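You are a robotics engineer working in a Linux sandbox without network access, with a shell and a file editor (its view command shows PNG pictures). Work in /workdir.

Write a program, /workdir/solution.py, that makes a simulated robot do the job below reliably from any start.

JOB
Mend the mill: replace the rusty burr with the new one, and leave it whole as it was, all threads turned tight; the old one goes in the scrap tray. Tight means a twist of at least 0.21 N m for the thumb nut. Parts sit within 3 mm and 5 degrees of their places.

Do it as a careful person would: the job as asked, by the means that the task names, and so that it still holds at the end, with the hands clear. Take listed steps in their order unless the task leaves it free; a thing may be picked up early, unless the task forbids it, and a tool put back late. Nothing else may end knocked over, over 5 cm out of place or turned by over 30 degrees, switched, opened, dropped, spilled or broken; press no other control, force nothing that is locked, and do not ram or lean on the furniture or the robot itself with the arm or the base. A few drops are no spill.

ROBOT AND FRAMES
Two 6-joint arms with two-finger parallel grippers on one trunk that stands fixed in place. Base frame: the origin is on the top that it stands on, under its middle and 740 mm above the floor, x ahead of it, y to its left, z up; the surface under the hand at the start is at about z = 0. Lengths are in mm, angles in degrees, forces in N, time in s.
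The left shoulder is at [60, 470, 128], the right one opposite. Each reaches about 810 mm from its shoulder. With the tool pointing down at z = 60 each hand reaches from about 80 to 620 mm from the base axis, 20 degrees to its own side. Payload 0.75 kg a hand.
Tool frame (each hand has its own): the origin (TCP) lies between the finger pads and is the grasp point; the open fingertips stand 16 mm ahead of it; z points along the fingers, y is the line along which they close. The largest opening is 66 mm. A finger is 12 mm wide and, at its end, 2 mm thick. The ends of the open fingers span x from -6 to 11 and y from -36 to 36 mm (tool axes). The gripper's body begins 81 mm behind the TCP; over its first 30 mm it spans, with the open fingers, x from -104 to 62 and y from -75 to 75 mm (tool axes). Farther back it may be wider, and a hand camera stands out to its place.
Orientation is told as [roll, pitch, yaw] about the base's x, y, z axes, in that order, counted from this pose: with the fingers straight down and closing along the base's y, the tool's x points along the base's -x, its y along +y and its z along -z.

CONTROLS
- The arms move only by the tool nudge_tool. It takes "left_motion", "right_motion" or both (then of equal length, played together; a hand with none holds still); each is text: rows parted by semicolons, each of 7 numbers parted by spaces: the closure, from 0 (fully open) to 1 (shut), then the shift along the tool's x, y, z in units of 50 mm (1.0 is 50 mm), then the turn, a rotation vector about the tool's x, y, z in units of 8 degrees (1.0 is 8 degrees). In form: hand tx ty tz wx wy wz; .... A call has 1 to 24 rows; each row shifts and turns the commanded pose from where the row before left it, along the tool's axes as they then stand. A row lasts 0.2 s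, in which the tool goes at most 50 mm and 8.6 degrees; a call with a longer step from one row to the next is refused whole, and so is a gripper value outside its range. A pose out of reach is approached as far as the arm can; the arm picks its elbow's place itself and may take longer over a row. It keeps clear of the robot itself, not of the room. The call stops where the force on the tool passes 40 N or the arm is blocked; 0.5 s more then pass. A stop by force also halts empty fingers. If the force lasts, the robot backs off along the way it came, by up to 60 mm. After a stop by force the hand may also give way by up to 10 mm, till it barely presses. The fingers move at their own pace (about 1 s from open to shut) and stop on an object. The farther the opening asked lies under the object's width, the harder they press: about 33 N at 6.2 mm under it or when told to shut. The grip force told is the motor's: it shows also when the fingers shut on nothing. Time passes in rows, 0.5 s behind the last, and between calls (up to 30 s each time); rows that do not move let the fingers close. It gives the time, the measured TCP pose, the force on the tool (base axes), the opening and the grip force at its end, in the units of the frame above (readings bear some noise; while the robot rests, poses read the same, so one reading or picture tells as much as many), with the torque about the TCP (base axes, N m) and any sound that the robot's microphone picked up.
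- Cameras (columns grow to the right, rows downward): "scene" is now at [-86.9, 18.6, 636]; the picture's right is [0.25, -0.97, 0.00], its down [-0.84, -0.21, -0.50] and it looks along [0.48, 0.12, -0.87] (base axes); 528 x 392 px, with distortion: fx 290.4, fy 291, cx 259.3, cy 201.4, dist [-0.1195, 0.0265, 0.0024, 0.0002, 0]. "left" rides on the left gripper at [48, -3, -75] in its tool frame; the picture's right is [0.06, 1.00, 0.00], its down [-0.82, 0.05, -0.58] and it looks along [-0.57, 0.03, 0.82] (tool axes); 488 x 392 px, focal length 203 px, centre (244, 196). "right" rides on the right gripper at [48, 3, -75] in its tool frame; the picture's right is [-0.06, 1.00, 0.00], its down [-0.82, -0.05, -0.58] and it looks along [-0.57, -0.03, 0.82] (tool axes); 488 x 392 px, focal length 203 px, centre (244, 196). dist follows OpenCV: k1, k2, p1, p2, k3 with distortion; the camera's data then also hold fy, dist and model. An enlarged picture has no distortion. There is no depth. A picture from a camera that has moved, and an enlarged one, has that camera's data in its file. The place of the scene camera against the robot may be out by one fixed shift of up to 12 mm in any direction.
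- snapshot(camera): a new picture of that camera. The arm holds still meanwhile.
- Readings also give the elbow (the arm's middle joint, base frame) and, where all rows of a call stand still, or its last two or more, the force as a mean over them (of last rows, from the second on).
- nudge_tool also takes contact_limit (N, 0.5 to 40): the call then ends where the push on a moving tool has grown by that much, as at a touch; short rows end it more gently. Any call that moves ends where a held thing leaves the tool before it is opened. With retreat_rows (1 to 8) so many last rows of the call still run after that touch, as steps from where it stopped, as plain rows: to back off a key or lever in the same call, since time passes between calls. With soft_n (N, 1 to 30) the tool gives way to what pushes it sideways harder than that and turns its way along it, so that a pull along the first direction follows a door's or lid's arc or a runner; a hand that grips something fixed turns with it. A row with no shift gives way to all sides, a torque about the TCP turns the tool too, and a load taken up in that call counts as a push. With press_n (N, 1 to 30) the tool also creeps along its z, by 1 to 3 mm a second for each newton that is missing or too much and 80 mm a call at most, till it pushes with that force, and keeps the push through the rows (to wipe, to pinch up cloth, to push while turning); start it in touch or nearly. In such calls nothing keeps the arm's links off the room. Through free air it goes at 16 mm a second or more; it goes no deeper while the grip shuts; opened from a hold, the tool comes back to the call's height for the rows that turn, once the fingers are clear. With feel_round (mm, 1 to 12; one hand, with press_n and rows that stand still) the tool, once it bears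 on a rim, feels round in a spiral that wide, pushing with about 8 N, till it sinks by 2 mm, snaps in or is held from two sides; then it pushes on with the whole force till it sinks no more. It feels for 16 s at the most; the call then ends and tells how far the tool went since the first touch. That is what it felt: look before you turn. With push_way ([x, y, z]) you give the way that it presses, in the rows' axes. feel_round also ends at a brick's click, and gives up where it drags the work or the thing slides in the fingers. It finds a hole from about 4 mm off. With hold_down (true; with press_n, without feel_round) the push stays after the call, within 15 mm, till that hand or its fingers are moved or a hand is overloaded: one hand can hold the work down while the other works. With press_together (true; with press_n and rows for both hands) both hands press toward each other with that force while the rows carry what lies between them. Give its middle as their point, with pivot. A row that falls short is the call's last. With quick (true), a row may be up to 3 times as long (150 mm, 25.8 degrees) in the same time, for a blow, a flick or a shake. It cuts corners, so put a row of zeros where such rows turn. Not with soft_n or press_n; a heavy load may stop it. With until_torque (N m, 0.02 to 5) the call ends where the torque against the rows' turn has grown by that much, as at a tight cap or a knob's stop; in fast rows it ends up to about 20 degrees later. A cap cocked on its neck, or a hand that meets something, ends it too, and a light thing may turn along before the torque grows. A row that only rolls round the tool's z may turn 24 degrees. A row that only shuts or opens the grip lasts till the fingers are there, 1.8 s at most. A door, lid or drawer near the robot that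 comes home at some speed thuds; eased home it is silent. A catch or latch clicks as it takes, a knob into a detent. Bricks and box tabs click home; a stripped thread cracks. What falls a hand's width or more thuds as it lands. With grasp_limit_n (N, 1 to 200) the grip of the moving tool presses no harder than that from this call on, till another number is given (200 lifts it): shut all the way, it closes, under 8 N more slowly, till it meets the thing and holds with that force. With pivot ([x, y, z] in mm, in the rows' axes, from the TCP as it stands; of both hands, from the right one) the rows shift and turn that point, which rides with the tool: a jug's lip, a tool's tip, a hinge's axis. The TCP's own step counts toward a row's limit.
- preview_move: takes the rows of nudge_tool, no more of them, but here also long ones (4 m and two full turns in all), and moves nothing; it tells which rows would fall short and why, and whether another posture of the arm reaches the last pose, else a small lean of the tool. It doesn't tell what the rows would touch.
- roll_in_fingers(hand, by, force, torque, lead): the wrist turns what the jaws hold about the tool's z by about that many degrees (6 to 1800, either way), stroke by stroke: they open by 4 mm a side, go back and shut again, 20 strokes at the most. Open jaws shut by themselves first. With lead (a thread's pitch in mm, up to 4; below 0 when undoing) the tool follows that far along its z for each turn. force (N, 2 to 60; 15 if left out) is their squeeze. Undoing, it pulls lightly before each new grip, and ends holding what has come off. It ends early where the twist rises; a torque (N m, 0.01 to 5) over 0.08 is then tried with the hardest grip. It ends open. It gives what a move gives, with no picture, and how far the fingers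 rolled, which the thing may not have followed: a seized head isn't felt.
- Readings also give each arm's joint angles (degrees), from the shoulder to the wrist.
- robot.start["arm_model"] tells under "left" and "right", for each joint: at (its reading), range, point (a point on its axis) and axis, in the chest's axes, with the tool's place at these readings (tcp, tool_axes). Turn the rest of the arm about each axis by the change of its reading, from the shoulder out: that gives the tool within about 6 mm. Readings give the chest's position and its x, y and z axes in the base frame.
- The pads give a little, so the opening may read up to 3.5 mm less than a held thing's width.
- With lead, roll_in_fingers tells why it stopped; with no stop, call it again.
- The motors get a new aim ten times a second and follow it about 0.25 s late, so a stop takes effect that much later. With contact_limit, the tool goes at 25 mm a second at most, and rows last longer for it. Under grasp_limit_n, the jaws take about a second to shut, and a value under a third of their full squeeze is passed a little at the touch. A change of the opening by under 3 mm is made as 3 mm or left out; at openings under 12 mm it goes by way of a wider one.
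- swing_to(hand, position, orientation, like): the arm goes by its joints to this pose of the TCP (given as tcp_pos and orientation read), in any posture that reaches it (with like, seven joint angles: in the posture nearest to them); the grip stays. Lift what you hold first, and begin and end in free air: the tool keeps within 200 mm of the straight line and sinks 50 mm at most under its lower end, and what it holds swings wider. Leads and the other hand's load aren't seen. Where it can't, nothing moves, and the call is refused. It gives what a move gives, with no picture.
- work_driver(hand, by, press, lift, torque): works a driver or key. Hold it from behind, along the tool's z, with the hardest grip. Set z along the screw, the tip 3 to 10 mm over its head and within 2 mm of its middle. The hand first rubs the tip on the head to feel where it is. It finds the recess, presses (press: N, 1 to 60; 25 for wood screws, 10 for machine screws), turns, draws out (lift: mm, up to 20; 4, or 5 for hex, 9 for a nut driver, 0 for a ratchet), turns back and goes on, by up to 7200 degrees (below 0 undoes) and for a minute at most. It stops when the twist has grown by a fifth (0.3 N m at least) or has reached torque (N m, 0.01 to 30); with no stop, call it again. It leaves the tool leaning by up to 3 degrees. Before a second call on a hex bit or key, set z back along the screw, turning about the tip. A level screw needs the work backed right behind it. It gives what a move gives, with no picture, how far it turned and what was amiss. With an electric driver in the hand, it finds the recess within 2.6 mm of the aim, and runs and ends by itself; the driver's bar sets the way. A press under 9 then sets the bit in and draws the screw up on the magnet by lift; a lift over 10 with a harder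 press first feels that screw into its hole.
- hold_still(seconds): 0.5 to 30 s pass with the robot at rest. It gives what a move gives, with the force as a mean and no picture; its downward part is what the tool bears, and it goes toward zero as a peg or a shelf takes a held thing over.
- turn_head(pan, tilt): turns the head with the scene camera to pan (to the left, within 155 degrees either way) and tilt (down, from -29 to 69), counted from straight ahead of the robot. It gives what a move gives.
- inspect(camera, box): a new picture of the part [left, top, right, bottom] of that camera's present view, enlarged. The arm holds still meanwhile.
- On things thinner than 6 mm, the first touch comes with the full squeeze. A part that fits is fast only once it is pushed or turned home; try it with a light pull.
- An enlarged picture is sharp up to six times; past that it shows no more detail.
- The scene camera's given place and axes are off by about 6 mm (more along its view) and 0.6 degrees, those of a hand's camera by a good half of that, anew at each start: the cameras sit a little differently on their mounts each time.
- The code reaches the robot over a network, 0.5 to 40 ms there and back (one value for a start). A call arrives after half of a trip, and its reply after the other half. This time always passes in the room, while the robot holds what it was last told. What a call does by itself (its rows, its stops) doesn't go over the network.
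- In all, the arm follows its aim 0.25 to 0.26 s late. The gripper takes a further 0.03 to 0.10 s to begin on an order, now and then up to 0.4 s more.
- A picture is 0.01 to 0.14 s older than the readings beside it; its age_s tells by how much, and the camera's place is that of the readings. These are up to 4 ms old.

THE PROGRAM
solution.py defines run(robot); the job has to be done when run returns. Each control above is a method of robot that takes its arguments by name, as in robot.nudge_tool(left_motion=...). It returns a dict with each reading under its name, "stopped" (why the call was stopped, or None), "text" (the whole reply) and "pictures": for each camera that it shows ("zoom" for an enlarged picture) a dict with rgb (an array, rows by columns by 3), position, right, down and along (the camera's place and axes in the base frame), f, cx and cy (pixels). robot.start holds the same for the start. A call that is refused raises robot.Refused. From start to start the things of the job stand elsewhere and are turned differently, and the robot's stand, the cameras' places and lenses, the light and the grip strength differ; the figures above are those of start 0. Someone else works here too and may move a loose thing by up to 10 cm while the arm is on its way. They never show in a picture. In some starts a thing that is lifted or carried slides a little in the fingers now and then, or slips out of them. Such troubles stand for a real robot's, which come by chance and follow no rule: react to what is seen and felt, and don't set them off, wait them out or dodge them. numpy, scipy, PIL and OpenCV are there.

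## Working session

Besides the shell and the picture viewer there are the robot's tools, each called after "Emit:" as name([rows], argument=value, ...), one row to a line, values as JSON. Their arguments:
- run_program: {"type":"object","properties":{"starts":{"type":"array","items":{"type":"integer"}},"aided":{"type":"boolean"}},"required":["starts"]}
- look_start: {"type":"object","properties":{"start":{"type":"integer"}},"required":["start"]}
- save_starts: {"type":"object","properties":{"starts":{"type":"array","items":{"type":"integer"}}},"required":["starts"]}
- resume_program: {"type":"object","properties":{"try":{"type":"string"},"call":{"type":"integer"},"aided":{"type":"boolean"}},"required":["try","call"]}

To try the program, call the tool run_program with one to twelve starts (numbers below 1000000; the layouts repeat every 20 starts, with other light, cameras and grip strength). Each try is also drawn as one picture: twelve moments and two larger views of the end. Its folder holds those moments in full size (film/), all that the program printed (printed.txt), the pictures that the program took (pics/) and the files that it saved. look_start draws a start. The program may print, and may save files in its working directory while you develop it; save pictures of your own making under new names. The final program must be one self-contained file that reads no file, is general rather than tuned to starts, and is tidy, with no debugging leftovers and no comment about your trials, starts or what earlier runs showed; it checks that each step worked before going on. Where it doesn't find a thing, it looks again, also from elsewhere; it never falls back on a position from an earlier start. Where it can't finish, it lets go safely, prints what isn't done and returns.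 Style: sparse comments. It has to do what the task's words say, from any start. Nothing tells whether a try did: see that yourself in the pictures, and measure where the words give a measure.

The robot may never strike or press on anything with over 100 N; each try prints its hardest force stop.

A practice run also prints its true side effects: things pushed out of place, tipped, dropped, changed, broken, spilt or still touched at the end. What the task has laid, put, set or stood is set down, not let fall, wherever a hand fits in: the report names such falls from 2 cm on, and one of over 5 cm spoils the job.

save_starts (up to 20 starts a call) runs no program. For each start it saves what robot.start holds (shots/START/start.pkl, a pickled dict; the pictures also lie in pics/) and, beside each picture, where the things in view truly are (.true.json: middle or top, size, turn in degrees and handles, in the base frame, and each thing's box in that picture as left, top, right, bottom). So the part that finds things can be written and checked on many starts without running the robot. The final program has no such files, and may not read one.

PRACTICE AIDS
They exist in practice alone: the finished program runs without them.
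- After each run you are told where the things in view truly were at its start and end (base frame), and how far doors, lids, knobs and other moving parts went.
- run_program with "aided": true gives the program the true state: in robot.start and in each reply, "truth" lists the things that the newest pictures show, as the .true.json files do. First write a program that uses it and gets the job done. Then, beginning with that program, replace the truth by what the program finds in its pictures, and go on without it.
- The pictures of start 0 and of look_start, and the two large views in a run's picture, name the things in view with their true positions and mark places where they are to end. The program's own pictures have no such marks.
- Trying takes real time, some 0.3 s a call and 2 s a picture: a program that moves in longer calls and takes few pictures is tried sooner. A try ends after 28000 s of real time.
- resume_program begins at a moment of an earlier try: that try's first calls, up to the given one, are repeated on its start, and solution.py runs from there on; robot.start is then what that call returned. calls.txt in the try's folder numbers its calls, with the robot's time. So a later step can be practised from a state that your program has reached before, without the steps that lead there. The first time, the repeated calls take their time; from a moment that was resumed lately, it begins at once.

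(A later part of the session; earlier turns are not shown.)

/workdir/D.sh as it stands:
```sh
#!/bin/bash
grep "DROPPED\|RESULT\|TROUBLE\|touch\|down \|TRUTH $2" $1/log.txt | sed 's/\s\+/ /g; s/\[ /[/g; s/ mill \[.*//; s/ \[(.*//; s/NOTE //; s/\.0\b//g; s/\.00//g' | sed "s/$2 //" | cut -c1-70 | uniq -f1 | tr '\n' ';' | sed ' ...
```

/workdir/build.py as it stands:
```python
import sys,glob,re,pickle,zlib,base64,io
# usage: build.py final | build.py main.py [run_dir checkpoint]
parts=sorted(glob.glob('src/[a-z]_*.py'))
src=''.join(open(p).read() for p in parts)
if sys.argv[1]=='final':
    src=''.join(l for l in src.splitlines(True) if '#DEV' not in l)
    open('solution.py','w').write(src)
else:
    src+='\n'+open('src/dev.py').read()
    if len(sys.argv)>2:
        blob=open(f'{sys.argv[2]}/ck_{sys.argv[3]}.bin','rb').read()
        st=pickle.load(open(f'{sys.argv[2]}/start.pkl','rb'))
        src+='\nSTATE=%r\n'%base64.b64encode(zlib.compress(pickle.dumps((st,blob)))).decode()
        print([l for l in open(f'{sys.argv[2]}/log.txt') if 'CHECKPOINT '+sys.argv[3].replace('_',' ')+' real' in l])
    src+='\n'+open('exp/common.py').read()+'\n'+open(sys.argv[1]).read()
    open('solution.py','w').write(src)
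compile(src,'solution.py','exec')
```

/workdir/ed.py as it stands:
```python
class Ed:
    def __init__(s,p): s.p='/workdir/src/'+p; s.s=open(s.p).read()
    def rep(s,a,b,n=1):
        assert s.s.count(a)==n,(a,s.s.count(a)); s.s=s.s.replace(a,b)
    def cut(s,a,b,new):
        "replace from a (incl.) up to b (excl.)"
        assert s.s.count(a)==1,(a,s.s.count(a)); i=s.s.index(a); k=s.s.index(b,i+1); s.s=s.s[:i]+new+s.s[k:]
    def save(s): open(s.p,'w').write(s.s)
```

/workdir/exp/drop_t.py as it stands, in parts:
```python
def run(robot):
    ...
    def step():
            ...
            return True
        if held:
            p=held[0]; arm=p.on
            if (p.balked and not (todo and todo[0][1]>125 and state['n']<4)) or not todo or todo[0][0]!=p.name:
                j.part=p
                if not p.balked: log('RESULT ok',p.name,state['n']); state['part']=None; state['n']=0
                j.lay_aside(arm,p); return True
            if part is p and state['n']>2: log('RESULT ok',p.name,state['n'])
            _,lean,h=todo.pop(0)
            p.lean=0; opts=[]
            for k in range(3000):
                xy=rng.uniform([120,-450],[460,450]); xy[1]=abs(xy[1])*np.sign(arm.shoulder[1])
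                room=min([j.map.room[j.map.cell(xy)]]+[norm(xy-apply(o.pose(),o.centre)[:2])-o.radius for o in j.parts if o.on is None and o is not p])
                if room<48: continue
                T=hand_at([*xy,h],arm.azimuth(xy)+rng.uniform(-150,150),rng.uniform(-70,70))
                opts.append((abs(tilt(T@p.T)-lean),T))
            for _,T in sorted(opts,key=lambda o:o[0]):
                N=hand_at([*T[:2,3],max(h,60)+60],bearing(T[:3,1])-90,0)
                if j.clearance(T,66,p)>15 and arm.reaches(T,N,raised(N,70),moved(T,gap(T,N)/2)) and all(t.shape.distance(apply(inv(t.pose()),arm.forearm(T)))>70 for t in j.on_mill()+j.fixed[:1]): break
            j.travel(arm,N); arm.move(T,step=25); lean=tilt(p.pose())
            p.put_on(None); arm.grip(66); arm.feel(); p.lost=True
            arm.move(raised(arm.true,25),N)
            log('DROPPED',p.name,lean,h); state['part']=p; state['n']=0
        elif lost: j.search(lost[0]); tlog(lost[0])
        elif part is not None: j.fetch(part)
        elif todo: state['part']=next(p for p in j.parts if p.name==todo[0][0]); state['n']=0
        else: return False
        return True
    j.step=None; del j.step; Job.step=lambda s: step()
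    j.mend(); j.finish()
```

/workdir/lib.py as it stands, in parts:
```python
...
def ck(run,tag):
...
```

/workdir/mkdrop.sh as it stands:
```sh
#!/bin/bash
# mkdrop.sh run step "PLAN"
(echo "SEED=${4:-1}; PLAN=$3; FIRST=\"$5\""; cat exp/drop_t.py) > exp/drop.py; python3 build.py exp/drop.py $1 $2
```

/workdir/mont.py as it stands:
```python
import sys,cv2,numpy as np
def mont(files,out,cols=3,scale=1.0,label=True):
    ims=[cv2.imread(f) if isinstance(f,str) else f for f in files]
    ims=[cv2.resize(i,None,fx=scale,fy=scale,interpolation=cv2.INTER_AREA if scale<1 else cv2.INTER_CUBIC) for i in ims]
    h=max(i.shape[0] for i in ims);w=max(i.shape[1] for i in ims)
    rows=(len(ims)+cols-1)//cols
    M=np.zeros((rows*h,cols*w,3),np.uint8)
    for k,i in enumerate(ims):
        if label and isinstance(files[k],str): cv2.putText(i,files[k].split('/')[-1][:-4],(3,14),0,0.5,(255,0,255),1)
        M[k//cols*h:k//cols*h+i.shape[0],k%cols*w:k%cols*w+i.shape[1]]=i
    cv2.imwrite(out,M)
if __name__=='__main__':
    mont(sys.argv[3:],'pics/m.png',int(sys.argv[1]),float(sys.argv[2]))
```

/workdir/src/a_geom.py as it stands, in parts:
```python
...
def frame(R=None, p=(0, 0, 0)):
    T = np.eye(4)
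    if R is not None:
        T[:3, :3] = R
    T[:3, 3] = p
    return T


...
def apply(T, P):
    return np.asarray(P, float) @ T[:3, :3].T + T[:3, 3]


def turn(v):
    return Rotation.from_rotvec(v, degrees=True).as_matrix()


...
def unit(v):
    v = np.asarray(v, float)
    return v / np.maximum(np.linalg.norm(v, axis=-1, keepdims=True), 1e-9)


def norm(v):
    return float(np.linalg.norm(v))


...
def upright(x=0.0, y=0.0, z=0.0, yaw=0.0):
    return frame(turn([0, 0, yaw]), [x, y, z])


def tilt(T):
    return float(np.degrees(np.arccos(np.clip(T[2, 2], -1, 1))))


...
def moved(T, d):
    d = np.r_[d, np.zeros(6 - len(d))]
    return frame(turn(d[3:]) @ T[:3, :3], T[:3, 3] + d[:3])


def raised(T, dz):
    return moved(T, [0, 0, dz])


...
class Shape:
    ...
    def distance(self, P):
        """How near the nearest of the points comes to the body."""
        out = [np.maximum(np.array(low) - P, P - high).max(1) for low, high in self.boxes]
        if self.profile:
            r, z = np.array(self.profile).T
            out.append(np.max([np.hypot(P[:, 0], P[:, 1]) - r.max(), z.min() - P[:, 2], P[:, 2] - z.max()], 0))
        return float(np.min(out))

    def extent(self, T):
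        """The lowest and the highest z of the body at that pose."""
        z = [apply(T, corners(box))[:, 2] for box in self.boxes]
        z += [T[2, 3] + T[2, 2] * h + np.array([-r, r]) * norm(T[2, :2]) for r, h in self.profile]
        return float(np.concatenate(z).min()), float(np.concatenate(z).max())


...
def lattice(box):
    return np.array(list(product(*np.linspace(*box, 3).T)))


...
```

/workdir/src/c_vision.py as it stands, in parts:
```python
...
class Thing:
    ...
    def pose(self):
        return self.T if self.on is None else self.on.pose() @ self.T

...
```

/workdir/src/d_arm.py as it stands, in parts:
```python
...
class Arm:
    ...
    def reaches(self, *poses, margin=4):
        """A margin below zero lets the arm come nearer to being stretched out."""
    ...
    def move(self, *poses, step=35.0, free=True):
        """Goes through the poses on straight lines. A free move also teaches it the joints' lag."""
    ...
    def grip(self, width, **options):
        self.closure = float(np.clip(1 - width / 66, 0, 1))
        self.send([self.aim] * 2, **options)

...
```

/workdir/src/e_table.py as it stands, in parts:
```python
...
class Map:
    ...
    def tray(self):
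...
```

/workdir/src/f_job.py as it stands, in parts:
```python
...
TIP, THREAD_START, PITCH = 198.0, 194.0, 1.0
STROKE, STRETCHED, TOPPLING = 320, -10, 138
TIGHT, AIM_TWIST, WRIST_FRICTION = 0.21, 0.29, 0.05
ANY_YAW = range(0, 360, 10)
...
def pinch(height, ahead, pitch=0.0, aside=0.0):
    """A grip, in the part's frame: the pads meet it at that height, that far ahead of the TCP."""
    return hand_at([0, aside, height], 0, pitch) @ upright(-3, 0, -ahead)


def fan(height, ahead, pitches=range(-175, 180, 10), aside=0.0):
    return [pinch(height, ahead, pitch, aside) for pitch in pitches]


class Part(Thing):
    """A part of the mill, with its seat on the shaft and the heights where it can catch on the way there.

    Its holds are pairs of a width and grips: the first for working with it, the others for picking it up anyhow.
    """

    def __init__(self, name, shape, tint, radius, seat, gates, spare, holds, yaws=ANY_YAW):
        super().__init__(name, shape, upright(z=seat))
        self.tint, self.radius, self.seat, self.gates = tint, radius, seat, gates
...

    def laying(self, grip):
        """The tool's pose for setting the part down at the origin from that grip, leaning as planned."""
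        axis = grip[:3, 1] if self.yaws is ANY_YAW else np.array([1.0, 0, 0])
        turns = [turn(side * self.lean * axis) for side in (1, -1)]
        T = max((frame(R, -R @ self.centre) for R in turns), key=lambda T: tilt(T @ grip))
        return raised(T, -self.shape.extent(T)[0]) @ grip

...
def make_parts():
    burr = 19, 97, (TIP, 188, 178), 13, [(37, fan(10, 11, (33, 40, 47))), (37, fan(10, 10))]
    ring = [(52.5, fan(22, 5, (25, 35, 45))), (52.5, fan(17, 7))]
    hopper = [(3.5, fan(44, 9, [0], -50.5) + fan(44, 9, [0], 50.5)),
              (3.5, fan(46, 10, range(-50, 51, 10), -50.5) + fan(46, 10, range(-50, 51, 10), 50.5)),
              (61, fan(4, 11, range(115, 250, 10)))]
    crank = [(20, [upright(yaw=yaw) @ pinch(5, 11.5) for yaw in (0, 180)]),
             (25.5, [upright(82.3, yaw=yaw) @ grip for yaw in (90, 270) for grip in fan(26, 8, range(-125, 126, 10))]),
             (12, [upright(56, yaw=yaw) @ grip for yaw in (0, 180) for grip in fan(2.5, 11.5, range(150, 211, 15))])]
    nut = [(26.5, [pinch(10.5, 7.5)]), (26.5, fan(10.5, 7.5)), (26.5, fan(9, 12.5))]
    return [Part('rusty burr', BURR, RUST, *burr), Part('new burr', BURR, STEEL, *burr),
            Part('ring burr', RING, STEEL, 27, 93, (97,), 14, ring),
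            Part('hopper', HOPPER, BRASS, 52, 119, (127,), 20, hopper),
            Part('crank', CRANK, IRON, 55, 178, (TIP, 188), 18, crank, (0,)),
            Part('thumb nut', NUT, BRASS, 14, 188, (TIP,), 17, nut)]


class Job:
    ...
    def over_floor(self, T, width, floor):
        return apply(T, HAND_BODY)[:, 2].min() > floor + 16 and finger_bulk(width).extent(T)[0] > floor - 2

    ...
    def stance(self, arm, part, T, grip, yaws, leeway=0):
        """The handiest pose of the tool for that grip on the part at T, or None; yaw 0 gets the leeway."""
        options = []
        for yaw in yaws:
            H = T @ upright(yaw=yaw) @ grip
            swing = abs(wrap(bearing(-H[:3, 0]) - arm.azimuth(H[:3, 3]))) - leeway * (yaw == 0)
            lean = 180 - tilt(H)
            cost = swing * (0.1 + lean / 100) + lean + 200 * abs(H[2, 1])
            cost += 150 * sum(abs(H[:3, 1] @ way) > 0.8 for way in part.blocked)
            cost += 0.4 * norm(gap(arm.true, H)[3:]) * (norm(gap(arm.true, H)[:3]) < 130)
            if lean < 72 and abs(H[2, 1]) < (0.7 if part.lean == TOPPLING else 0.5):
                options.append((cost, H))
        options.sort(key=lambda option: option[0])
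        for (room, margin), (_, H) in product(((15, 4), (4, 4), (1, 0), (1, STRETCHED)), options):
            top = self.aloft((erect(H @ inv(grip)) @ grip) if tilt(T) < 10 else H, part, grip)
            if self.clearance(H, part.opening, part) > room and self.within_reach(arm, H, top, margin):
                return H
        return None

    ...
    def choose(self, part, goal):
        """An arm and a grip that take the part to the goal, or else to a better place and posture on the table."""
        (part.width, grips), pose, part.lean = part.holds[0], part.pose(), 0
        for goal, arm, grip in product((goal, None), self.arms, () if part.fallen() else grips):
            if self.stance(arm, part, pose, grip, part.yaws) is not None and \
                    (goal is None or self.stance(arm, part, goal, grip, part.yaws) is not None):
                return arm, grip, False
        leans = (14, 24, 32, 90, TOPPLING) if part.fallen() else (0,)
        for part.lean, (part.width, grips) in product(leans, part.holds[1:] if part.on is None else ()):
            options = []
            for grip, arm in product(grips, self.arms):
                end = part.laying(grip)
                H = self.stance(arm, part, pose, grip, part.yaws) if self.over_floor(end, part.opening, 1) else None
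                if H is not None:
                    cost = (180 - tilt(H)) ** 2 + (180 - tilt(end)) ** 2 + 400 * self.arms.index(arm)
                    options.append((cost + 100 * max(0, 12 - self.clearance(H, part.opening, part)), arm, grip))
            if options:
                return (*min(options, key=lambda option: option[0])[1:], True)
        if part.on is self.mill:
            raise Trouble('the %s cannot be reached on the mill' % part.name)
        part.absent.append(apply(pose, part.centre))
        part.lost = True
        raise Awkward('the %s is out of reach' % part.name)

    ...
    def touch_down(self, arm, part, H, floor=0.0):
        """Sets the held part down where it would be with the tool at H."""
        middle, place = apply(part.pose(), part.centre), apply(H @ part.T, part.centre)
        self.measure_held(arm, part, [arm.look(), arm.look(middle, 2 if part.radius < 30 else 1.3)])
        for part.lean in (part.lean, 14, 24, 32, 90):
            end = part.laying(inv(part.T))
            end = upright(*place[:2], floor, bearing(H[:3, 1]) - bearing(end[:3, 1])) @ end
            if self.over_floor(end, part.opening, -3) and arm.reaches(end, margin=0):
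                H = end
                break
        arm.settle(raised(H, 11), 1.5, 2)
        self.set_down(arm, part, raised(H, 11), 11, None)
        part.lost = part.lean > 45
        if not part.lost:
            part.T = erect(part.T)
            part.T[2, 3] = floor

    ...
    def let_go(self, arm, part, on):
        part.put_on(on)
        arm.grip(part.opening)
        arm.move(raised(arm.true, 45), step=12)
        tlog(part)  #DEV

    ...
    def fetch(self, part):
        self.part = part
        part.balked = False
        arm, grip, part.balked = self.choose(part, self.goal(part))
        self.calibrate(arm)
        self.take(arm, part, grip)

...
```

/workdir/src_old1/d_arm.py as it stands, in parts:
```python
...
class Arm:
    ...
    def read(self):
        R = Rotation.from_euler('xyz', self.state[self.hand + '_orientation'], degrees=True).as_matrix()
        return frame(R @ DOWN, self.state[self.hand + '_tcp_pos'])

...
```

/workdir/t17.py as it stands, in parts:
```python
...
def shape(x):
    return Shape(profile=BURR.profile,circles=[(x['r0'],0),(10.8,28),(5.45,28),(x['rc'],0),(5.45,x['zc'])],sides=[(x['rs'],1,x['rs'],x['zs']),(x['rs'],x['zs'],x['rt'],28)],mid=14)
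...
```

```bash
cd /workdir && cat > t25.py <<'EOF'
from lib import *
import lib,sys,time
lib.log=lambda *a:None
j=ck('runs/047_start24','step178'); rng=np.random.default_rng(1)
for p in j.parts: p.lost=False
j.crank.lost=True
def cover(c,R,name,n=16):
    ok=[];on,T0,l0=c.on,c.T,c.lost; t=time.time()
    while len(ok)<n:
        a=rng.uniform(-170,-10); r=rng.uniform(85,200); xy=j.mill.T[:2,3]+r*np.array([np.cos(np.radians(a)),np.sin(np.radians(a))])
        T=frame(turn([0,0,rng.uniform(0,360)])@R); T=moved(T,np.r_[xy,0]-apply(T,c.centre)); c.T=raised(T,-c.shape.extent(T)[0]); c.on=None; c.lost=False
        pts=np.vstack([lattice(b) for b in c.shape.boxes]) if c.shape.boxes else np.array([[rr*np.cos(k),rr*np.sin(k),z] for rr,z in c.shape.profile for k in range(6)])
        if min(t.shape.distance(apply(inv(t.pose())@c.T,pts)) for t in [j.mill,j.tray]+j.fixed+[p for p in [j.nut] if p is not c])<2 or norm(xy-j.tray.T[:2,3])<60: continue
        try: j.choose(c,None); ok.append((r,'%d/%d'%(c.width,c.lean)))
        except Trouble: ok.append((r,'--'))
    c.on,c.T,c.lost=on,T0,l0
    print(name,'%.0fs'%((time.time()-t)/n),' '.join('%.0f:%s'%o for o in sorted(ok)),flush=True)
for k in sys.argv[1:]:
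    if k=='c':
        cover(j.crank,np.eye(3),'crank up'); cover(j.crank,turn([0,3,0])@turn([72,0,0]),'crank side'); cover(j.crank,turn([0,-16,0])@turn([180,0,0]),'crank over')
    else:
        p={'n':j.nut,'b':j.new,'r':j.ring}[k]
        for l in (0,90,180): cover(p,turn([0,l,0]),p.name+' %d'%l,12)
EOF
cat > e1.py <<'EOF'
from ed import Ed
e=Ed('f_job.py')
e.cut("    crank = [(20,","    nut = [(26.5","""    crank = [(20, [upright(yaw=yaw) @ pinch(5, 11.5) for yaw in (0, 180)]),
             (25.5, grips_at([82.3, 0, 26], [0], (90, 270), fan(0, 8, range(-125, 126, 10)))),
             (20, grips_at([0, 0, 5], [0], (0, 180), fan(0, 11.5, range(-45, 46, 15)))),
             (10, grips_at([0, 0, 5], (90, -90), (0, 180), fan(0, 11, range(-45, 46, 15)))),
             (12, grips_at([56, 0, 2.5], [180], (0, 180), fan(0, 11.5, range(-45, 46, 15))))]
""")
e.rep("""class Part(Thing):""","""def grips_at(p, rolls, yaws, grips):
    return [frame(turn([roll, 0, 0]), p) @ upright(yaw=yaw) @ grip for roll, yaw, grip in product(rolls, yaws, grips)]


class Part(Thing):""")
e.save()
EOF
python3 e1.py; (python3 t25.py c > o1.txt 2>&1 & python3 t25.py n b r > o2.txt 2>&1; wait); cat o1.txt o2.txt | cut -c1-260
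```

```text
crank up 0s 113:-- 115:25/0 128:-- 132:20/0 134:25/0 141:25/0 144:25/0 158:20/0 159:20/0 160:25/0 168:25/0 172:25/0 173:20/0 176:20/0 186:20/0 194:20/0
crank side 1s 115:-- 115:25/90 130:25/14 130:25/14 131:10/90 137:25/90 143:25/14 154:10/90 159:25/32 161:25/24 172:25/14 174:-- 175:10/90 182:25/14 197:25/14 199:10/90
crank over 0s 117:-- 128:-- 129:12/138 133:-- 133:-- 139:-- 144:12/138 146:12/138 157:12/138 164:12/138 169:12/138 172:12/138 175:12/138 176:12/138 177:12/138 196:--
thumb nut 0 1s 98:26/0 115:26/0 121:26/0 132:26/0 141:26/0 146:26/0 155:26/0 159:26/0 168:26/0 172:26/0 176:26/0 194:26/0
thumb nut 90 3s 94:-- 106:26/90 107:26/14 115:26/14 128:26/90 134:26/90 144:26/14 159:26/14 162:-- 173:26/90 179:26/14 186:--
thumb nut 180 3s 100:26/90 108:26/90 113:26/138 115:26/90 115:-- 121:26/90 137:26/90 148:26/90 158:26/138 158:26/90 161:26/90 182:26/90
new burr 0 1s 109:37/0 130:37/0 130:37/0 130:37/0 131:37/0 143:37/0 143:37/0 145:37/0 154:37/0 159:37/0 174:37/0 175:37/0
new burr 90 2s 106:-- 111:37/14 115:-- 128:37/90 136:37/32 146:-- 169:37/24 172:37/14 175:37/32 176:37/14 196:-- 197:37/24
new burr 180 2s 103:37/90 105:-- 115:37/90 117:37/90 121:37/90 126:37/90 133:37/90 137:37/90 144:37/90 164:37/90 172:37/90 177:37/90
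ring burr 0 1s 114:52/0 129:52/0 129:52/0 133:52/0 134:52/0 138:52/0 139:52/0 148:52/0 157:52/0 160:52/0 165:52/0 175:52/0
ring burr 90 2s 91:-- 93:-- 105:-- 113:52/90 118:52/138 136:52/32 140:52/14 141:52/32 144:52/90 151:52/14 175:52/24 198:--
ring burr 180 2s 114:52/90 117:52/90 122:52/90 125:52/90 126:52/90 129:52/90 132:52/90 139:52/90 140:52/90 159:52/90 178:52/90 194:52/90
```

```bash
cd /workdir && cat > e1.py <<'EOF'
from ed import Ed
e=Ed('f_job.py')
e.rep("""        axis = grip[:3, 1] if self.yaws is ANY_YAW else np.array([1.0, 0, 0])
""","""        axis = grip[:3, int(abs(grip[2, 1]) < 0.7)] if self.yaws is ANY_YAW else np.array([1.0, 0, 0])
""")
e.rep("""    burr = 19, 97, (TIP, 188, 178), 13, [(37, fan(10, 11, (33, 40, 47))), (37, fan(10, 10))]
    ring = [(52.5, fan(22, 5, (25, 35, 45))), (52.5, fan(17, 7))]
""","""    def by_ends(length, radius):
        return length, grips_at([0, 0, length / 2], [90], (0, 180), [pinch(radius, 9)])

    burr = 19, 97, (TIP, 188, 178), 13, [(37, fan(10, 11, (33, 40, 47))), (37, fan(10, 10)), by_ends(28, 1)]
    ring = [(52.5, fan(22, 5, (25, 35, 45))), (52.5, fan(17, 7)), by_ends(34, 18)]
""")
e.rep("(26.5, fan(9, 12.5))]","(26.5, fan(9, 12.5)), by_ends(16, 1)]")
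e.save()
EOF
python3 e1.py; sed -i 's/for l in (0,90,180)/for l in (90,)/; s/%l,12)/%l,20)/' t25.py; (python3 t25.py n r > o1.txt 2>&1 & python3 t25.py b > o2.txt 2>&1; wait); cat o1.txt o2.txt | cut -c1-300
```

```text
thumb nut 90 2s 94:16/90 98:16/90 103:-- 107:26/14 115:26/14 115:26/14 121:26/90 132:26/90 141:26/32 144:26/14 146:-- 155:16/90 159:26/14 159:26/14 168:26/32 172:16/90 176:26/14 179:26/14 186:16/90 194:26/14
ring burr 90 2s 100:52/90 106:34/32 108:-- 109:34/32 113:-- 115:-- 115:-- 128:34/32 130:52/90 131:52/90 134:34/32 137:34/32 148:52/32 158:52/14 158:34/32 161:52/14 162:-- 173:52/24 174:52/14 175:52/24
new burr 90 1s 98:28/90 103:37/90 107:37/14 115:37/14 115:37/14 121:37/90 132:37/90 134:37/90 141:37/32 144:37/14 146:-- 155:-- 159:37/14 159:37/14 168:37/32 172:28/90 176:37/14 179:37/14 186:28/90 194:37/14
```

```bash
cd /workdir && cat > e1.py <<'EOF'
from ed import Ed
e=Ed('f_job.py')
e.rep("""            if lean < 72 and abs(H[2, 1]) < (0.7 if part.lean == TOPPLING else 0.5):
""","""            if part.handy(H):
""")
e.rep("""    def laying(self, grip):""","""    def handy(self, H):
        return tilt(H) > 108 and abs(H[2, 1]) < (0.7 if self.lean == TOPPLING else 0.5)

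    def laying(self, grip):""")
e.rep("""                H = self.stance(arm, part, pose, grip, part.yaws) if self.over_floor(end, part.opening, 1) else None
                if H is not None:
""","""                if not part.handy(end) or not self.over_floor(end, part.opening, 1):
                    continue
                H = self.stance(arm, part, pose, grip, part.yaws)
                if H is not None:
""")
e.rep("if self.over_floor(end, part.opening, -3) and arm.reaches(end, margin=0):","if part.handy(end) and self.over_floor(end, part.opening, -3) and arm.reaches(end, margin=0):")
e.save()
EOF
python3 e1.py; python3 t25.py r | cut -c1-300
python3 - <<'EOF'
s=open('exp/drop_t.py').read()
# optional forcing of the last hold, so that the rarely needed grips get exercised
s=s.replace("        elif part is not None: j.fetch(part)\n","""        elif part is not None:
            keep=part.holds
            if 'FORCE' in globals() and 50<tilt(part.T)<130 and not state.get('forced'): part.holds=[keep[0],keep[FORCE[part.name]]]
            try: j.fetch(part); state['forced']=state.get('forced') or part.holds is not keep; log('touch-hold',part.width,part.lean)
            finally: part.holds=keep
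""").replace("state['part']=p; state['n']=0\n        elif lost","state['part']=p; state['n']=0; state['forced']=False\n        elif lost")
open('exp/drop_t.py','w').write(s)
EOF
./mkdrop.sh runs/039_start24 step304 "[('thumb nut',70,120),('thumb nut',60,200),('thumb nut',40,200),('crank',70,90),('ring burr',70,70),('new burr',70,70)]; FORCE={'thumb nut':3,'crank':3,'ring burr':2,'new burr':2}" 5 ""
```

```text
ring burr 90 2s 94:34/90 100:52/90 103:52/90 115:52/14 115:52/14 121:52/90 132:52/90 134:52/90 141:52/24 144:52/14 146:34/90 159:52/14 159:52/14 162:-- 168:52/24 172:34/90 173:52/24 176:52/14 179:52/14 194:52/14
['[304] CHECKPOINT step304 real 668\n']
```

Emit:
resume_program(try="039_start24", call=304, aided=true)

```text
start 24: the program ran to its end; ended at 1434 s after 628 calls; force stops 0; side effects: none; picture: runs/049_start24/film.png
truly, at the start (base frame, mm): coffee mill middle [208.0, -21.0, 99.0], turned -67.0 degrees; new burr middle [292.0, 152.0, 23.0], turned 14.0 degrees; ring burr middle [208.0, -21.0, 110.0], turned -67.0 degrees; bean hopper middle [208.0, -21.0, 145.0], turned -67.0 degrees; mill crank middle [224.0, -59.0, 196.0], turned -67.0 degrees; thumb nut middle [208.0, -21.0, 196.0], turned -67.0 degrees; rusty burr middle [208.0, -21.0, 111.0], turned -67.0 degrees; mill scrap top [340.0, -211.0, 4.0], turned -71.0 degrees; scrap tray middle [340.0, -211.0, 12.0], turned -71.0 degrees; coffee mill leaflet middle [556.0, -159.0, 133.0], turned -96.0 degrees; spare part board middle [295.0, 170.0, 5.0], turned -90.0 degrees
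truly, at the end (base frame, mm): coffee mill middle [207.0, -21.0, 99.0], turned -67.0 degrees; new burr middle [208.0, -21.0, 111.0], turned -5.0 degrees; ring burr middle [358.0, -380.0, 17.0], turned -117.0 degrees; bean hopper middle [65.0, -297.0, 26.0], turned -33.0 degrees; mill crank middle [145.0, -230.0, 18.0], turned 80.0 degrees; thumb nut middle [126.0, -340.0, 13.0], turned 106.0 degrees; rusty burr middle [339.0, -211.0, 18.0], turned -113.0 degrees; mill scrap top [340.0, -210.0, 4.0], turned -71.0 degrees; small yellow t-shirt middle [347.0, -605.0, 27.0], its own corners (two of the hem, then the upper outer ends) [[269.0, -615.0, 1.0], [341.0, -607.0, 1.0], [398.0, -709.0, 1.0], [293.0, -534.0, 1.0]], the middle of its top edge [433.0, -633.0, 5.0], 20% lying open; scrap tray middle [340.0, -210.0, 12.0], turned -71.0 degrees; spare part board middle [295.0, 170.0, 5.0], turned -90.0 degrees
the thumb nut needs another grip
the thumb nut is out of reach
the thumb nut needs another grip
the thumb nut is out of reach
the thumb nut was not found
the thumb nut was not found
the thumb nut was not found
Not done: the ring burr is not in its place; the hopper is not in its place; the crank is not in its place; the thumb nut is not in its place; the thumb nut is not tight
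```

```bash
cd /workdir && grep "DROPPED\|RESULT\|TROUBLE\|touch\|down " $(ls -d runs/* | tail -1)/log.txt | sed 's/\s\+/ /g; s/\[ /[/g; s/\.[0-9][0-9]\b//g' | cut -c1-70 | tr '\n' ';' | sed 's/;\[[0-9]*\] DROPPED/\nDROPPED/g' | cut -c1-600
```

```text
[314] touch-hold 26 0
DROPPED thumb nut 69 120;[339] touch-hold 26 90;[351] down thumb nut [257 -370.8 15] 89;[367] touch-hold 16 90;[382] down thumb nut [230 -280 13] 89;[401] touch-hold 26 14;[412] down thumb nut [248 -346 1] 14;[421] touch-hold 26 0;[421] RESULT ok thumb nut 11
DROPPED thumb nut 60 200;[521] TROUBLE Awkward the thumb nut needs another grip thumb nut;[521] TROUBLE Awkward the thumb nut is out of reach thumb nut;[616] TROUBLE Awkward the thumb nut needs another grip thumb nut;[616] TROUBLE Awkward the thumb nut is out of reach thumb nut;[720] TROUBLE Trouble the thumb nut was not found None;[824] TROUBLE Trouble the thumb nut was not found None;[928] TROUBLE Trouble the thumb nut was not found None;
```

```bash
cd /workdir; R=runs/049_start24; awk -F'[][]' '$2>=421 && $2<=620' $R/log.txt | grep "recognise\|locate\|TROUBLE\|TRUTH thumb" | sed 's/\s\+/ /g; s/\[ /[/g; s/ \[(.*//; s/ mill \[.*//; s/thumb nut //' | awk '!/recognise/ || $5>0.48' | cut -c1-80 | head -30
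```

```text
[444] NOTE 59 recognise 0.51 [132.41 -340.28 22.68] 122.60
[515] NOTE 101 recognise 0.77 [134.81 -331.64 16.02] 89.76
[515] TRUTH [126.0, -340.0, 13.0] 106.00 90
[521] NOTE 102 locate 0.81 [134.48 -334.9 13.77] 89.86
[521] NOTE 103 locate 0.63 [114.28 -340.43 14.12] 89.96
[521] TROUBLE Awkward the needs another grip thumb nut
[521] TRUTH [126.0, -340.0, 13.0] 106.00 90
[521] TROUBLE Awkward the is out of reach thumb nut
[521] TRUTH [126.0, -340.0, 13.0] 106.00 90
[608] NOTE 153 recognise 0.64 [134.81 -332.24 15.5 ] 89.61
[609] NOTE 154 recognise 0.64 [134.96 -331.54 15.73] 89.56
[610] TRUTH [126.0, -340.0, 13.0] 106.00 90
[616] NOTE 156 locate 0.82 [134.69 -334.91 13.67] 90.01
[616] NOTE 157 locate 0.65 [114.52 -340.48 13.92] 89.66
[616] TROUBLE Awkward the needs another grip thumb nut
[616] TRUTH [126.0, -340.0, 13.0] 106.00 90
[616] TROUBLE Awkward the is out of reach thumb nut
[616] TRUTH [126.0, -340.0, 13.0] 106.00 90
```

```bash
cd /workdir && R=runs/049_start24; awk -F'[][]' '$2>=421 && $2<=460' $R/log.txt | grep "recognise" | sed 's/\s\+/ /g; s/\[ /[/g; s/ \[(.*//; s/thumb nut //; s/recognise //; s/NOTE //; s/\.[0-9]* / /2g' | cut -c1-40 | tr '\n' ';'; ls $R/n05[0-9]*.jpg | head -3; python3 mont.py 3 0.7 $R/n059_0*.jpg $R/n101_0*.jpg $R/n102_0*.jpg $(ls $R/n04[6-9]*recognise.jpg $R/n05[0-5]*recognise.jpg 2>/dev/null | head -3)
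```

```text
[433] 52 0.43 [118 -326 14.18] 66.78;[434] 53 0.16 [65 -300 9.79] 42.82;[435] 54 0.28 [75 -292 13.03] 57.86;[436] 55 0.41 [120 -320 14.57] 68.16;[439] 56 0.38 [118 -329 13.29] 66.03;[440] 57 0.14 [58 -293 2.67] 7.03;[441] 58 0.29 [68 -284 16.69] 89.51;[444] 59 0.51 [132 -340 22.68] 122.60;[445] 60 0.19 [62 -294 6 ] 27.55;[446] 61 0.27 [76 -292 6.61] 24.61;[449] 62 0.23 [198 -49 113.79] 120.82;[450] 63 0.04 [201 2 104 ] 67.16;[451] 64 0.37 [176 -46 105.93] 74.51;[454] 65 0.20 [90 -281 14.08] 70.10;[455] 66 0.38 [130 -337 13.62] 65.82;[456] 67 0.20 [73 -293 4 ] 18.34;[459] 68 0.17 [64 -292 5.53] 22.55;[460] 69 0.44 [120 -324 13.49] 66.72;runs/049_start24/n050_0_locate.jpg
runs/049_start24/n050_1_locate.jpg
runs/049_start24/n051_0_mill.jpg
```

View /workdir/pics/m.png

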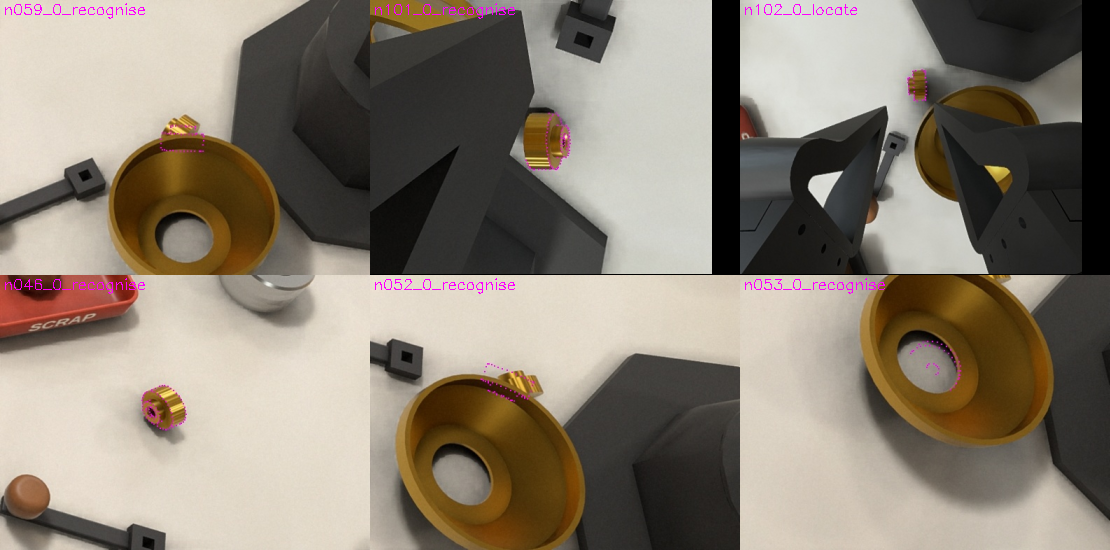

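```bash
cd /workdir && python3 - <<'EOF'
s=open('exp/drop_t.py').read()
s=s.replace("_,lean,h=todo.pop(0)","_,lean,h,*state['force']=todo.pop(0)").replace("'FORCE' in globals() and","state.get('force') and").replace("keep[FORCE[part.name]]","keep[state['force'][0]]")
s=s.replace("if room<48: continue","if room<75: continue")
open('exp/drop_t.py','w').write(s)
EOF
./mkdrop.sh runs/039_start24 step115 "[('crank',70,70,1),('crank',168,45),('crank',70,70,3)]" 7 ""
```

```text
['[115] CHECKPOINT step115 real 239\n']
```

Emit:
resume_program(try="039_start24", call=115, aided=true)

```text
start 24: the program ran to its end; ended at 445 s after 119 calls; force stops 0; side effects: none; picture: runs/050_start24/film.png
truly, at the start (base frame, mm): coffee mill middle [208.0, -21.0, 99.0], turned -67.0 degrees; new burr middle [292.0, 152.0, 23.0], turned 14.0 degrees; ring burr middle [208.0, -21.0, 110.0], turned -67.0 degrees; bean hopper middle [208.0, -21.0, 145.0], turned -67.0 degrees; mill crank middle [224.0, -59.0, 196.0], turned -67.0 degrees; thumb nut middle [208.0, -21.0, 196.0], turned -67.0 degrees; rusty burr middle [208.0, -21.0, 111.0], turned -67.0 degrees; mill scrap top [340.0, -211.0, 4.0], turned -71.0 degrees; scrap tray middle [340.0, -211.0, 12.0], turned -71.0 degrees; coffee mill leaflet middle [556.0, -159.0, 133.0], turned -96.0 degrees; spare part board middle [295.0, 170.0, 5.0], turned -90.0 degrees
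truly, at the end (base frame, mm): coffee mill middle [207.0, -21.0, 99.0], turned -67.0 degrees; new burr middle [292.0, 152.0, 23.0], turned 14.0 degrees; ring burr middle [208.0, -21.0, 110.0], turned -67.0 degrees; bean hopper middle [208.0, -21.0, 145.0], turned -67.0 degrees; mill crank middle [158.0, -233.0, 18.0], turned -159.0 degrees; thumb nut middle [39.0, -158.0, 8.0], turned 174.0 degrees; rusty burr middle [207.0, -21.0, 111.0], turned -67.0 degrees; mill scrap top [340.0, -211.0, 4.0], turned -71.0 degrees; small yellow t-shirt middle [348.0, -610.0, 32.0], its own corners (two of the hem, then the upper outer ends) [[269.0, -615.0, 1.0], [341.0, -607.0, 1.0], [397.0, -709.0, 1.0], [293.0, -534.0, 1.0]], the middle of its top edge [432.0, -634.0, 5.0], 21% lying open; scrap tray middle [340.0, -211.0, 12.0], turned -71.0 degrees; spare part board middle [295.0, 170.0, 5.0], turned -90.0 degrees
the crank is not where it was
Not done: the new burr is not in its place; the ring burr is not in its place; the hopper is not in its place; the crank is not in its place; the thumb nut is not in its place; the thumb nut is not tight; the rusty burr is not seen in the scrap tray
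```

```bash
cd /workdir && ./D.sh $(ls -d runs/* | tail -1) crank 800
```

```text
[121] DROPPED 69.21 70;[130] TRUTH [405, -513, 14] -63 72;[140] touch-hold 25.50 14;[140] RESULT ok 3
DROPPED 94.92 45;[152] TRUTH [164, -331, 14] 15 72;[160] TRUTH [165, -331, 14] 15 72;[161] touch-hold 25.50 14;[174] down [94.47 -212.36 -0.64] 12.59;[176] TRUTH [132, -232, 18] -22 0;[180] TROUBLE Awkward the is not where it was crank;[180] TRUTH [135, -302, 18] -44 0;[192] touch-hold 20 0;[192] RESULT ok 7
DROPPED 69.42 70;[207] TRUTH [91, -254, 18] -157 0;[216] TRUTH [91, -253, 18] -157 0;[217] touch-hold 20 0;[217] RESULT ok 3;[227] down [198.86 -215.75 0.04] 0.16;[229] TRUTH [158, -233, 18] -159 0;
```

```bash
cd /workdir && python3 - <<'EOF'
s=open('exp/drop_t.py').read()
s=s.replace("keep[state['force'][0]]","(keep+[(25.5,[g for g in keep[1][1] if g[2,2]>0.3])])[state['force'][0]]")
s=s.replace("for k in range(3000)","for k in range(9000)")
open('exp/drop_t.py','w').write(s)
EOF
./mkdrop.sh runs/039_start24 step115 "[('crank',70,70,5),('crank',168,62),('crank',80,120,3),('crank',80,120,3)]" 7 ""
```

```text
['[115] CHECKPOINT step115 real 239\n']
```

Emit:
resume_program(try="039_start24", call=115, aided=true)

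```text
start 24: the program ran to its end; ended at 627 s after 211 calls; force stops 0; side effects: none; picture: runs/051_start24/film.png
truly, at the start (base frame, mm): coffee mill middle [208.0, -21.0, 99.0], turned -67.0 degrees; new burr middle [292.0, 152.0, 23.0], turned 14.0 degrees; ring burr middle [208.0, -21.0, 110.0], turned -67.0 degrees; bean hopper middle [208.0, -21.0, 145.0], turned -67.0 degrees; mill crank middle [224.0, -59.0, 196.0], turned -67.0 degrees; thumb nut middle [208.0, -21.0, 196.0], turned -67.0 degrees; rusty burr middle [208.0, -21.0, 111.0], turned -67.0 degrees; mill scrap top [340.0, -211.0, 4.0], turned -71.0 degrees; scrap tray middle [340.0, -211.0, 12.0], turned -71.0 degrees; coffee mill leaflet middle [556.0, -159.0, 133.0], turned -96.0 degrees; spare part board middle [295.0, 170.0, 5.0], turned -90.0 degrees
truly, at the end (base frame, mm): coffee mill middle [207.0, -21.0, 99.0], turned -67.0 degrees; new burr middle [292.0, 152.0, 23.0], turned 14.0 degrees; ring burr middle [208.0, -21.0, 110.0], turned -67.0 degrees; bean hopper middle [208.0, -21.0, 145.0], turned -67.0 degrees; mill crank middle [145.0, -218.0, 18.0], turned -40.0 degrees; thumb nut middle [39.0, -158.0, 8.0], turned 174.0 degrees; rusty burr middle [207.0, -21.0, 111.0], turned -67.0 degrees; mill scrap top [340.0, -211.0, 4.0], turned -71.0 degrees; small yellow t-shirt middle [348.0, -611.0, 32.0], its own corners (two of the hem, then the upper outer ends) [[269.0, -615.0, 1.0], [341.0, -607.0, 1.0], [397.0, -709.0, 1.0], [294.0, -534.0, 1.0]], the middle of its top edge [432.0, -633.0, 5.0], 21% lying open; scrap tray middle [340.0, -211.0, 12.0], turned -71.0 degrees; spare part board middle [295.0, 170.0, 5.0], turned -90.0 degrees
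the crank needs another grip
the crank needs another grip
the crank needs another grip
Not done: the new burr is not in its place; the ring burr is not in its place; the hopper is not in its place; the crank is not in its place; the thumb nut is not in its place; the thumb nut is not tight; the rusty burr is not seen in the scrap tray
```

```bash
cd /workdir && ./D.sh $(ls -d runs/* | tail -1) crank 800
```

```text
[121] DROPPED 70.21 70;[126] TRUTH [224, -246, 8] 13 163;[136] touch-hold 12 138;[136] RESULT ok 3
DROPPED 168.09 62;[147] TRUTH [188, -351, 14] -21 72;[151] TROUBLE Awkward the needs another grip crank;[151] TRUTH [188, -351, 14] -21 72;[158] TRUTH [189, -352, 14] -21 72;[159] touch-hold 25.50 32;[171] down [207.62 -187.2 5.97] 31.59;[173] TRUTH [163, -201, 14] -137 72;[180] TROUBLE Awkward the needs another grip crank;[180] TRUTH [163, -201, 14] -137 72;[191] touch-hold 25.50 14;[202] down [80.19 -193.75 5.12] 13.90;[204] TRUTH [101, -232, 18] -59 0;[213] touch-hold 20 0;[213] RESULT ok 9
DROPPED 70.23 120;[224] TRUTH [283, -425, 18] -44 0;[230] TRUTH [283, -425, 18] -45 0;[231] touch-hold 20 0;[231] RESULT ok 3
DROPPED 70.06 120;[244] TRUTH [198, -319, 14] 145 72;[252] TRUTH [199, -318, 14] 145 72;[253] touch-hold 10 90;[265] down [147.93 -200.48 10.54] 90.29;[267] TRUTH [172, -241, 14] -39 72;[280] TRUTH [171, -241, 14] -39 72;[281] touch-hold 25.50 14;[291] down [80.91 -192.72 4.83] 14.04;[293] TRUTH [103, -231, 18] -58 0;[298] TROUBLE Awkward the needs another grip crank;[298] TRUTH [105, -305, 18] -67 0;[309] touch-hold 20 0;[309] RESULT ok 9;[320] down [113.85 -186.89 -0.36] 0.44;[322] TRUTH [145, -218, 18] -40 0;
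```

```bash
cd /workdir && ./mkdrop.sh runs/051_start24 step136 "[]" 7 "crank"
```

```text
['[136] CHECKPOINT step136 real 44\n']
```

Emit:
resume_program(try="051_start24", call=136, aided=true)

```text
start 24: the program ran to its end; ended at 383 s after 91 calls; force stops 0; side effects: none; picture: runs/052_start24/film.png
truly, at the start (base frame, mm): coffee mill middle [208.0, -21.0, 99.0], turned -67.0 degrees; new burr middle [292.0, 152.0, 23.0], turned 14.0 degrees; ring burr middle [208.0, -21.0, 110.0], turned -67.0 degrees; bean hopper middle [208.0, -21.0, 145.0], turned -67.0 degrees; mill crank middle [224.0, -59.0, 196.0], turned -67.0 degrees; thumb nut middle [208.0, -21.0, 196.0], turned -67.0 degrees; rusty burr middle [208.0, -21.0, 111.0], turned -67.0 degrees; mill scrap top [340.0, -211.0, 4.0], turned -71.0 degrees; scrap tray middle [340.0, -211.0, 12.0], turned -71.0 degrees; coffee mill leaflet middle [556.0, -159.0, 133.0], turned -96.0 degrees; spare part board middle [295.0, 170.0, 5.0], turned -90.0 degrees
truly, at the end (base frame, mm): coffee mill middle [207.0, -21.0, 99.0], turned -67.0 degrees; new burr middle [292.0, 152.0, 23.0], turned 14.0 degrees; ring burr middle [208.0, -21.0, 110.0], turned -67.0 degrees; bean hopper middle [208.0, -21.0, 145.0], turned -67.0 degrees; mill crank middle [145.0, -229.0, 18.0], turned 60.0 degrees; thumb nut middle [39.0, -158.0, 8.0], turned 174.0 degrees; rusty burr middle [207.0, -21.0, 111.0], turned -67.0 degrees; mill scrap top [340.0, -211.0, 4.0], turned -71.0 degrees; small yellow t-shirt middle [348.0, -611.0, 32.0], its own corners (two of the hem, then the upper outer ends) [[269.0, -615.0, 1.0], [341.0, -607.0, 1.0], [397.0, -709.0, 1.0], [294.0, -534.0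, 1.0]], the middle of its top edge [432.0, -633.0, 5.0], 21% lying open; scrap tray middle [340.0, -211.0, 12.0], turned -71.0 degrees; spare part board middle [295.0, 170.0, 5.0], turned -90.0 degrees
stopped in row 4 (right hand): the held thing left the tool; the commanded pose is now the measured one
Not done: the new burr is not in its place; the ring burr is not in its place; the hopper is not in its place; the crank is not in its place; the thumb nut is not in its place; the thumb nut is not tight; the rusty burr is not seen in the scrap tray
```

```bash
cd /workdir && ./D.sh $(ls -d runs/* | tail -1) crank 800; grep "held" $(ls -d runs/* | tail -1)/log.txt | cut -c1-120
```

```text
[148] down [76.32 -262.92 30.22] 137.51;[150] TRUTH [106, -236, 8] 28 163;[163] TRUTH [106, -237, 8] 28 163;[164] touch-hold 12 138;[169] TROUBLE Slip stopped in row 4 (right hand): the held thing left ;[169] TRUTH [91, -210, 14] 51 72;[191] touch-hold 25.50 14;[201] down [109.41 -263.52 4.17] 13.91;[203] TRUTH [124, -228, 18] 66 0;[210] TRUTH [125, -228, 18] 66 0;[211] touch-hold 20 0;[211] RESULT ok 9;[221] down [124.87 -263.11 0.19] 0.49;[223] TRUTH [145, -229, 18] 60 0;
[140] held crank 0.88 [-0.05  0.07  1.22 -0.53  1.35 -0.15] at [57.08  0.07 23.56]
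[168] held crank 0.89 [ 0.08  0.13  0.47 -0.08  1.36  0.05] at [57.6   0.13 23.71]
[169]    . r 284.40 [ 137.11 -246.89   49.82] [41.  10.4 30.9] F [-0.3 -0.9  0.4] tw -0.03 w 0.00 26.10 stopped in row 4
[169] TROUBLE Slip stopped in row 4 (right hand): the held thing left the tool; the commanded pose is now the measured o
[195] held crank 0.74 [ 0.71 -1.35 -1.28  2.24  2.74  1.12] at [-15.1   80.95  24.92]
[214] held crank 0.80 [-0.03 -0.04  0.75  1.02 -0.35 -0.12] at [ 2.16 -0.04 16.69]
```

```bash
cd /workdir && cat > e1.py <<'EOF'
from ed import Ed
e=Ed('f_job.py')
e.rep("320, -10, 138","320, -10, 132")
e.rep("(0.7 if self.lean == TOPPLING else 0.5)","(0.8 if self.lean == TOPPLING else 0.5)")
e.rep("""        arm.move(raised(arm.true, 45), step=12)
""","""        closing = arm.true[:3, 1]
        arm.move(moved(arm.true, 45 * unit(UP - closing[2] * closing)), step=12)
""")
e.save()
EOF
python3 e1.py; ./mkdrop.sh runs/051_start24 step126 "[]" 7 "crank"
```

```text
['[126] CHECKPOINT step126 real 28\n']
```

Emit:
resume_program(try="051_start24", call=126, aided=true)

```text
start 24: the program ran to its end; ended at 382 s after 89 calls; force stops 0; side effects: none; picture: runs/053_start24/film.png
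truly, at the start (base frame, mm): coffee mill middle [208.0, -21.0, 99.0], turned -67.0 degrees; new burr middle [292.0, 152.0, 23.0], turned 14.0 degrees; ring burr middle [208.0, -21.0, 110.0], turned -67.0 degrees; bean hopper middle [208.0, -21.0, 145.0], turned -67.0 degrees; mill crank middle [224.0, -59.0, 196.0], turned -67.0 degrees; thumb nut middle [208.0, -21.0, 196.0], turned -67.0 degrees; rusty burr middle [208.0, -21.0, 111.0], turned -67.0 degrees; mill scrap top [340.0, -211.0, 4.0], turned -71.0 degrees; scrap tray middle [340.0, -211.0, 12.0], turned -71.0 degrees; coffee mill leaflet middle [556.0, -159.0, 133.0], turned -96.0 degrees; spare part board middle [295.0, 170.0, 5.0], turned -90.0 degrees
truly, at the end (base frame, mm): coffee mill middle [207.0, -21.0, 99.0], turned -67.0 degrees; new burr middle [292.0, 152.0, 23.0], turned 14.0 degrees; ring burr middle [208.0, -21.0, 110.0], turned -67.0 degrees; bean hopper middle [208.0, -21.0, 145.0], turned -67.0 degrees; mill crank middle [145.0, -218.0, 18.0], turned -40.0 degrees; thumb nut middle [39.0, -158.0, 8.0], turned 174.0 degrees; rusty burr middle [207.0, -21.0, 111.0], turned -67.0 degrees; mill scrap top [340.0, -211.0, 4.0], turned -71.0 degrees; small yellow t-shirt middle [348.0, -611.0, 32.0], its own corners (two of the hem, then the upper outer ends) [[269.0, -615.0, 1.0], [341.0, -607.0, 1.0], [397.0, -709.0, 1.0], [294.0, -534.0, 1.0]], the middle of its top edge [432.0, -633.0, 5.0], 21% lying open; scrap tray middle [340.0, -211.0, 12.0], turned -71.0 degrees; spare part board middle [295.0, 170.0, 5.0], turned -90.0 degrees
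the crank needs another grip
Not done: the new burr is not in its place; the ring burr is not in its place; the hopper is not in its place; the crank is not in its place; the thumb nut is not in its place; the thumb nut is not tight; the rusty burr is not seen in the scrap tray
```

```bash
cd /workdir && ./D.sh $(ls -d runs/* | tail -1) crank 800
```

```text
[137] TRUTH [224, -246, 8] 14 163;[138] touch-hold 12 132;[151] down [184.53 -210.48 30.77] 131.57;[153] TRUTH [162, -250, 14] -120 72;[167] touch-hold 25.50 14;[179] down [81.19 -192.65 3.12] 14.24;[181] TRUTH [103, -232, 18] -58 0;[186] TROUBLE Awkward the needs another grip crank;[186] TRUTH [107, -306, 18] -65 0;[197] TRUTH [106, -306, 18] -65 0;[198] touch-hold 20 0;[198] RESULT ok 8;[209] down [114.05 -187.85 0.13] 0.32;[211] TRUTH [145, -218, 18] -40 0;
```

```bash
cd /workdir && ./mkdrop.sh runs/039_start24 step262 "[('new burr',80,60,2),('new burr',90,70,2),('ring burr',80,70,2),('ring burr',90,70,2)]" 3 ""; cat > D2.sh <<'EOF'
#!/bin/bash
grep "DROPPED\|RESULT\|TROUBLE\|touch\|down " ${1:-$(ls -d runs/* | tail -1)}/log.txt | sed 's/\s\+/ /g; s/\[ /[/g; s/\.[0-9][0-9]\b//g' | cut -c1-70 | tr '\n' ';' | sed 's/;\[[0-9]*\] DROPPED/\nDROPPED/g' | cut -c1-600
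EOF
chmod +x D2.sh
```

```text
['[262] CHECKPOINT step262 real 584\n']
```

Emit:
resume_program(try="039_start24", call=262, aided=true)

```text
start 24: the program ran to its end; ended at 988 s after 314 calls; force stops 0; side effects: none; picture: runs/054_start24/film.png
truly, at the start (base frame, mm): coffee mill middle [208.0, -21.0, 99.0], turned -67.0 degrees; new burr middle [292.0, 152.0, 23.0], turned 14.0 degrees; ring burr middle [208.0, -21.0, 110.0], turned -67.0 degrees; bean hopper middle [208.0, -21.0, 145.0], turned -67.0 degrees; mill crank middle [224.0, -59.0, 196.0], turned -67.0 degrees; thumb nut middle [208.0, -21.0, 196.0], turned -67.0 degrees; rusty burr middle [208.0, -21.0, 111.0], turned -67.0 degrees; mill scrap top [340.0, -211.0, 4.0], turned -71.0 degrees; scrap tray middle [340.0, -211.0, 12.0], turned -71.0 degrees; coffee mill leaflet middle [556.0, -159.0, 133.0], turned -96.0 degrees; spare part board middle [295.0, 170.0, 5.0], turned -90.0 degrees
truly, at the end (base frame, mm): coffee mill middle [207.0, -21.0, 99.0], turned -67.0 degrees; new burr middle [55.0, 126.0, 14.0], turned 177.0 degrees; ring burr middle [358.0, -381.0, 17.0], turned -96.0 degrees; bean hopper middle [11.0, -246.0, 26.0], turned -35.0 degrees; mill crank middle [145.0, -230.0, 18.0], turned 80.0 degrees; thumb nut middle [39.0, -158.0, 8.0], turned 174.0 degrees; rusty burr middle [339.0, -210.0, 18.0], turned -112.0 degrees; mill scrap top [340.0, -210.0, 4.0], turned -71.0 degrees; small yellow t-shirt middle [348.0, -611.0, 32.0], its own corners (two of the hem, then the upper outer ends) [[269.0, -615.0, 1.0], [341.0, -607.0, 1.0], [397.0, -709.0, 1.0], [294.0, -534.0, 1.0]], the middle of its top edge [432.0, -633.0, 5.0],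 21% lying open; scrap tray middle [340.0, -210.0, 12.0], turned -71.0 degrees; spare part board middle [295.0, 170.0, 5.0], turned -90.0 degrees
the new burr is not where it was
Not done: the new burr is not in its place; the ring burr is not in its place; the hopper is not in its place; the crank is not in its place; the thumb nut is not in its place; the thumb nut is not tight
```

```bash
cd /workdir && ./D2.sh
```

```text
[268] DROPPED new burr 79 60;[278] TROUBLE Awkward the new burr is not where it was new burr;[292] touch-hold 37 0;[292] RESULT ok new burr 5
DROPPED new burr 90 70;[314] touch-hold 37 0;[314] RESULT ok new burr 3;[326] down new burr [55 127 0] 0;[340] touch-hold 52 0
DROPPED ring burr 80 70;[363] touch-hold 52 90;[375] down ring burr [243 -327 26] 89;[390] touch-hold 34 90;[401] down ring burr [362 -403 26] 89;[417] touch-hold 52 14;[431] down ring burr [240 -339 0] 13;[441] touch-hold 52 0;[441] RESULT ok ring burr 11
DROPPED ring burr 86 70;[461] touch-hold 52 90;[474] down ring burr [343.9 -400 26] 89;[503] touch-hold 34 90;[514] down ring burr [254 -387.8 26] 89;[530] touch-hold 52 14;[545] down ring burr [239 -338 0] 13;[559] touch-hold 52 0;[559] RESULT ok ring burr 11;[571] down ring burr [358 -378 0] 0;
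```

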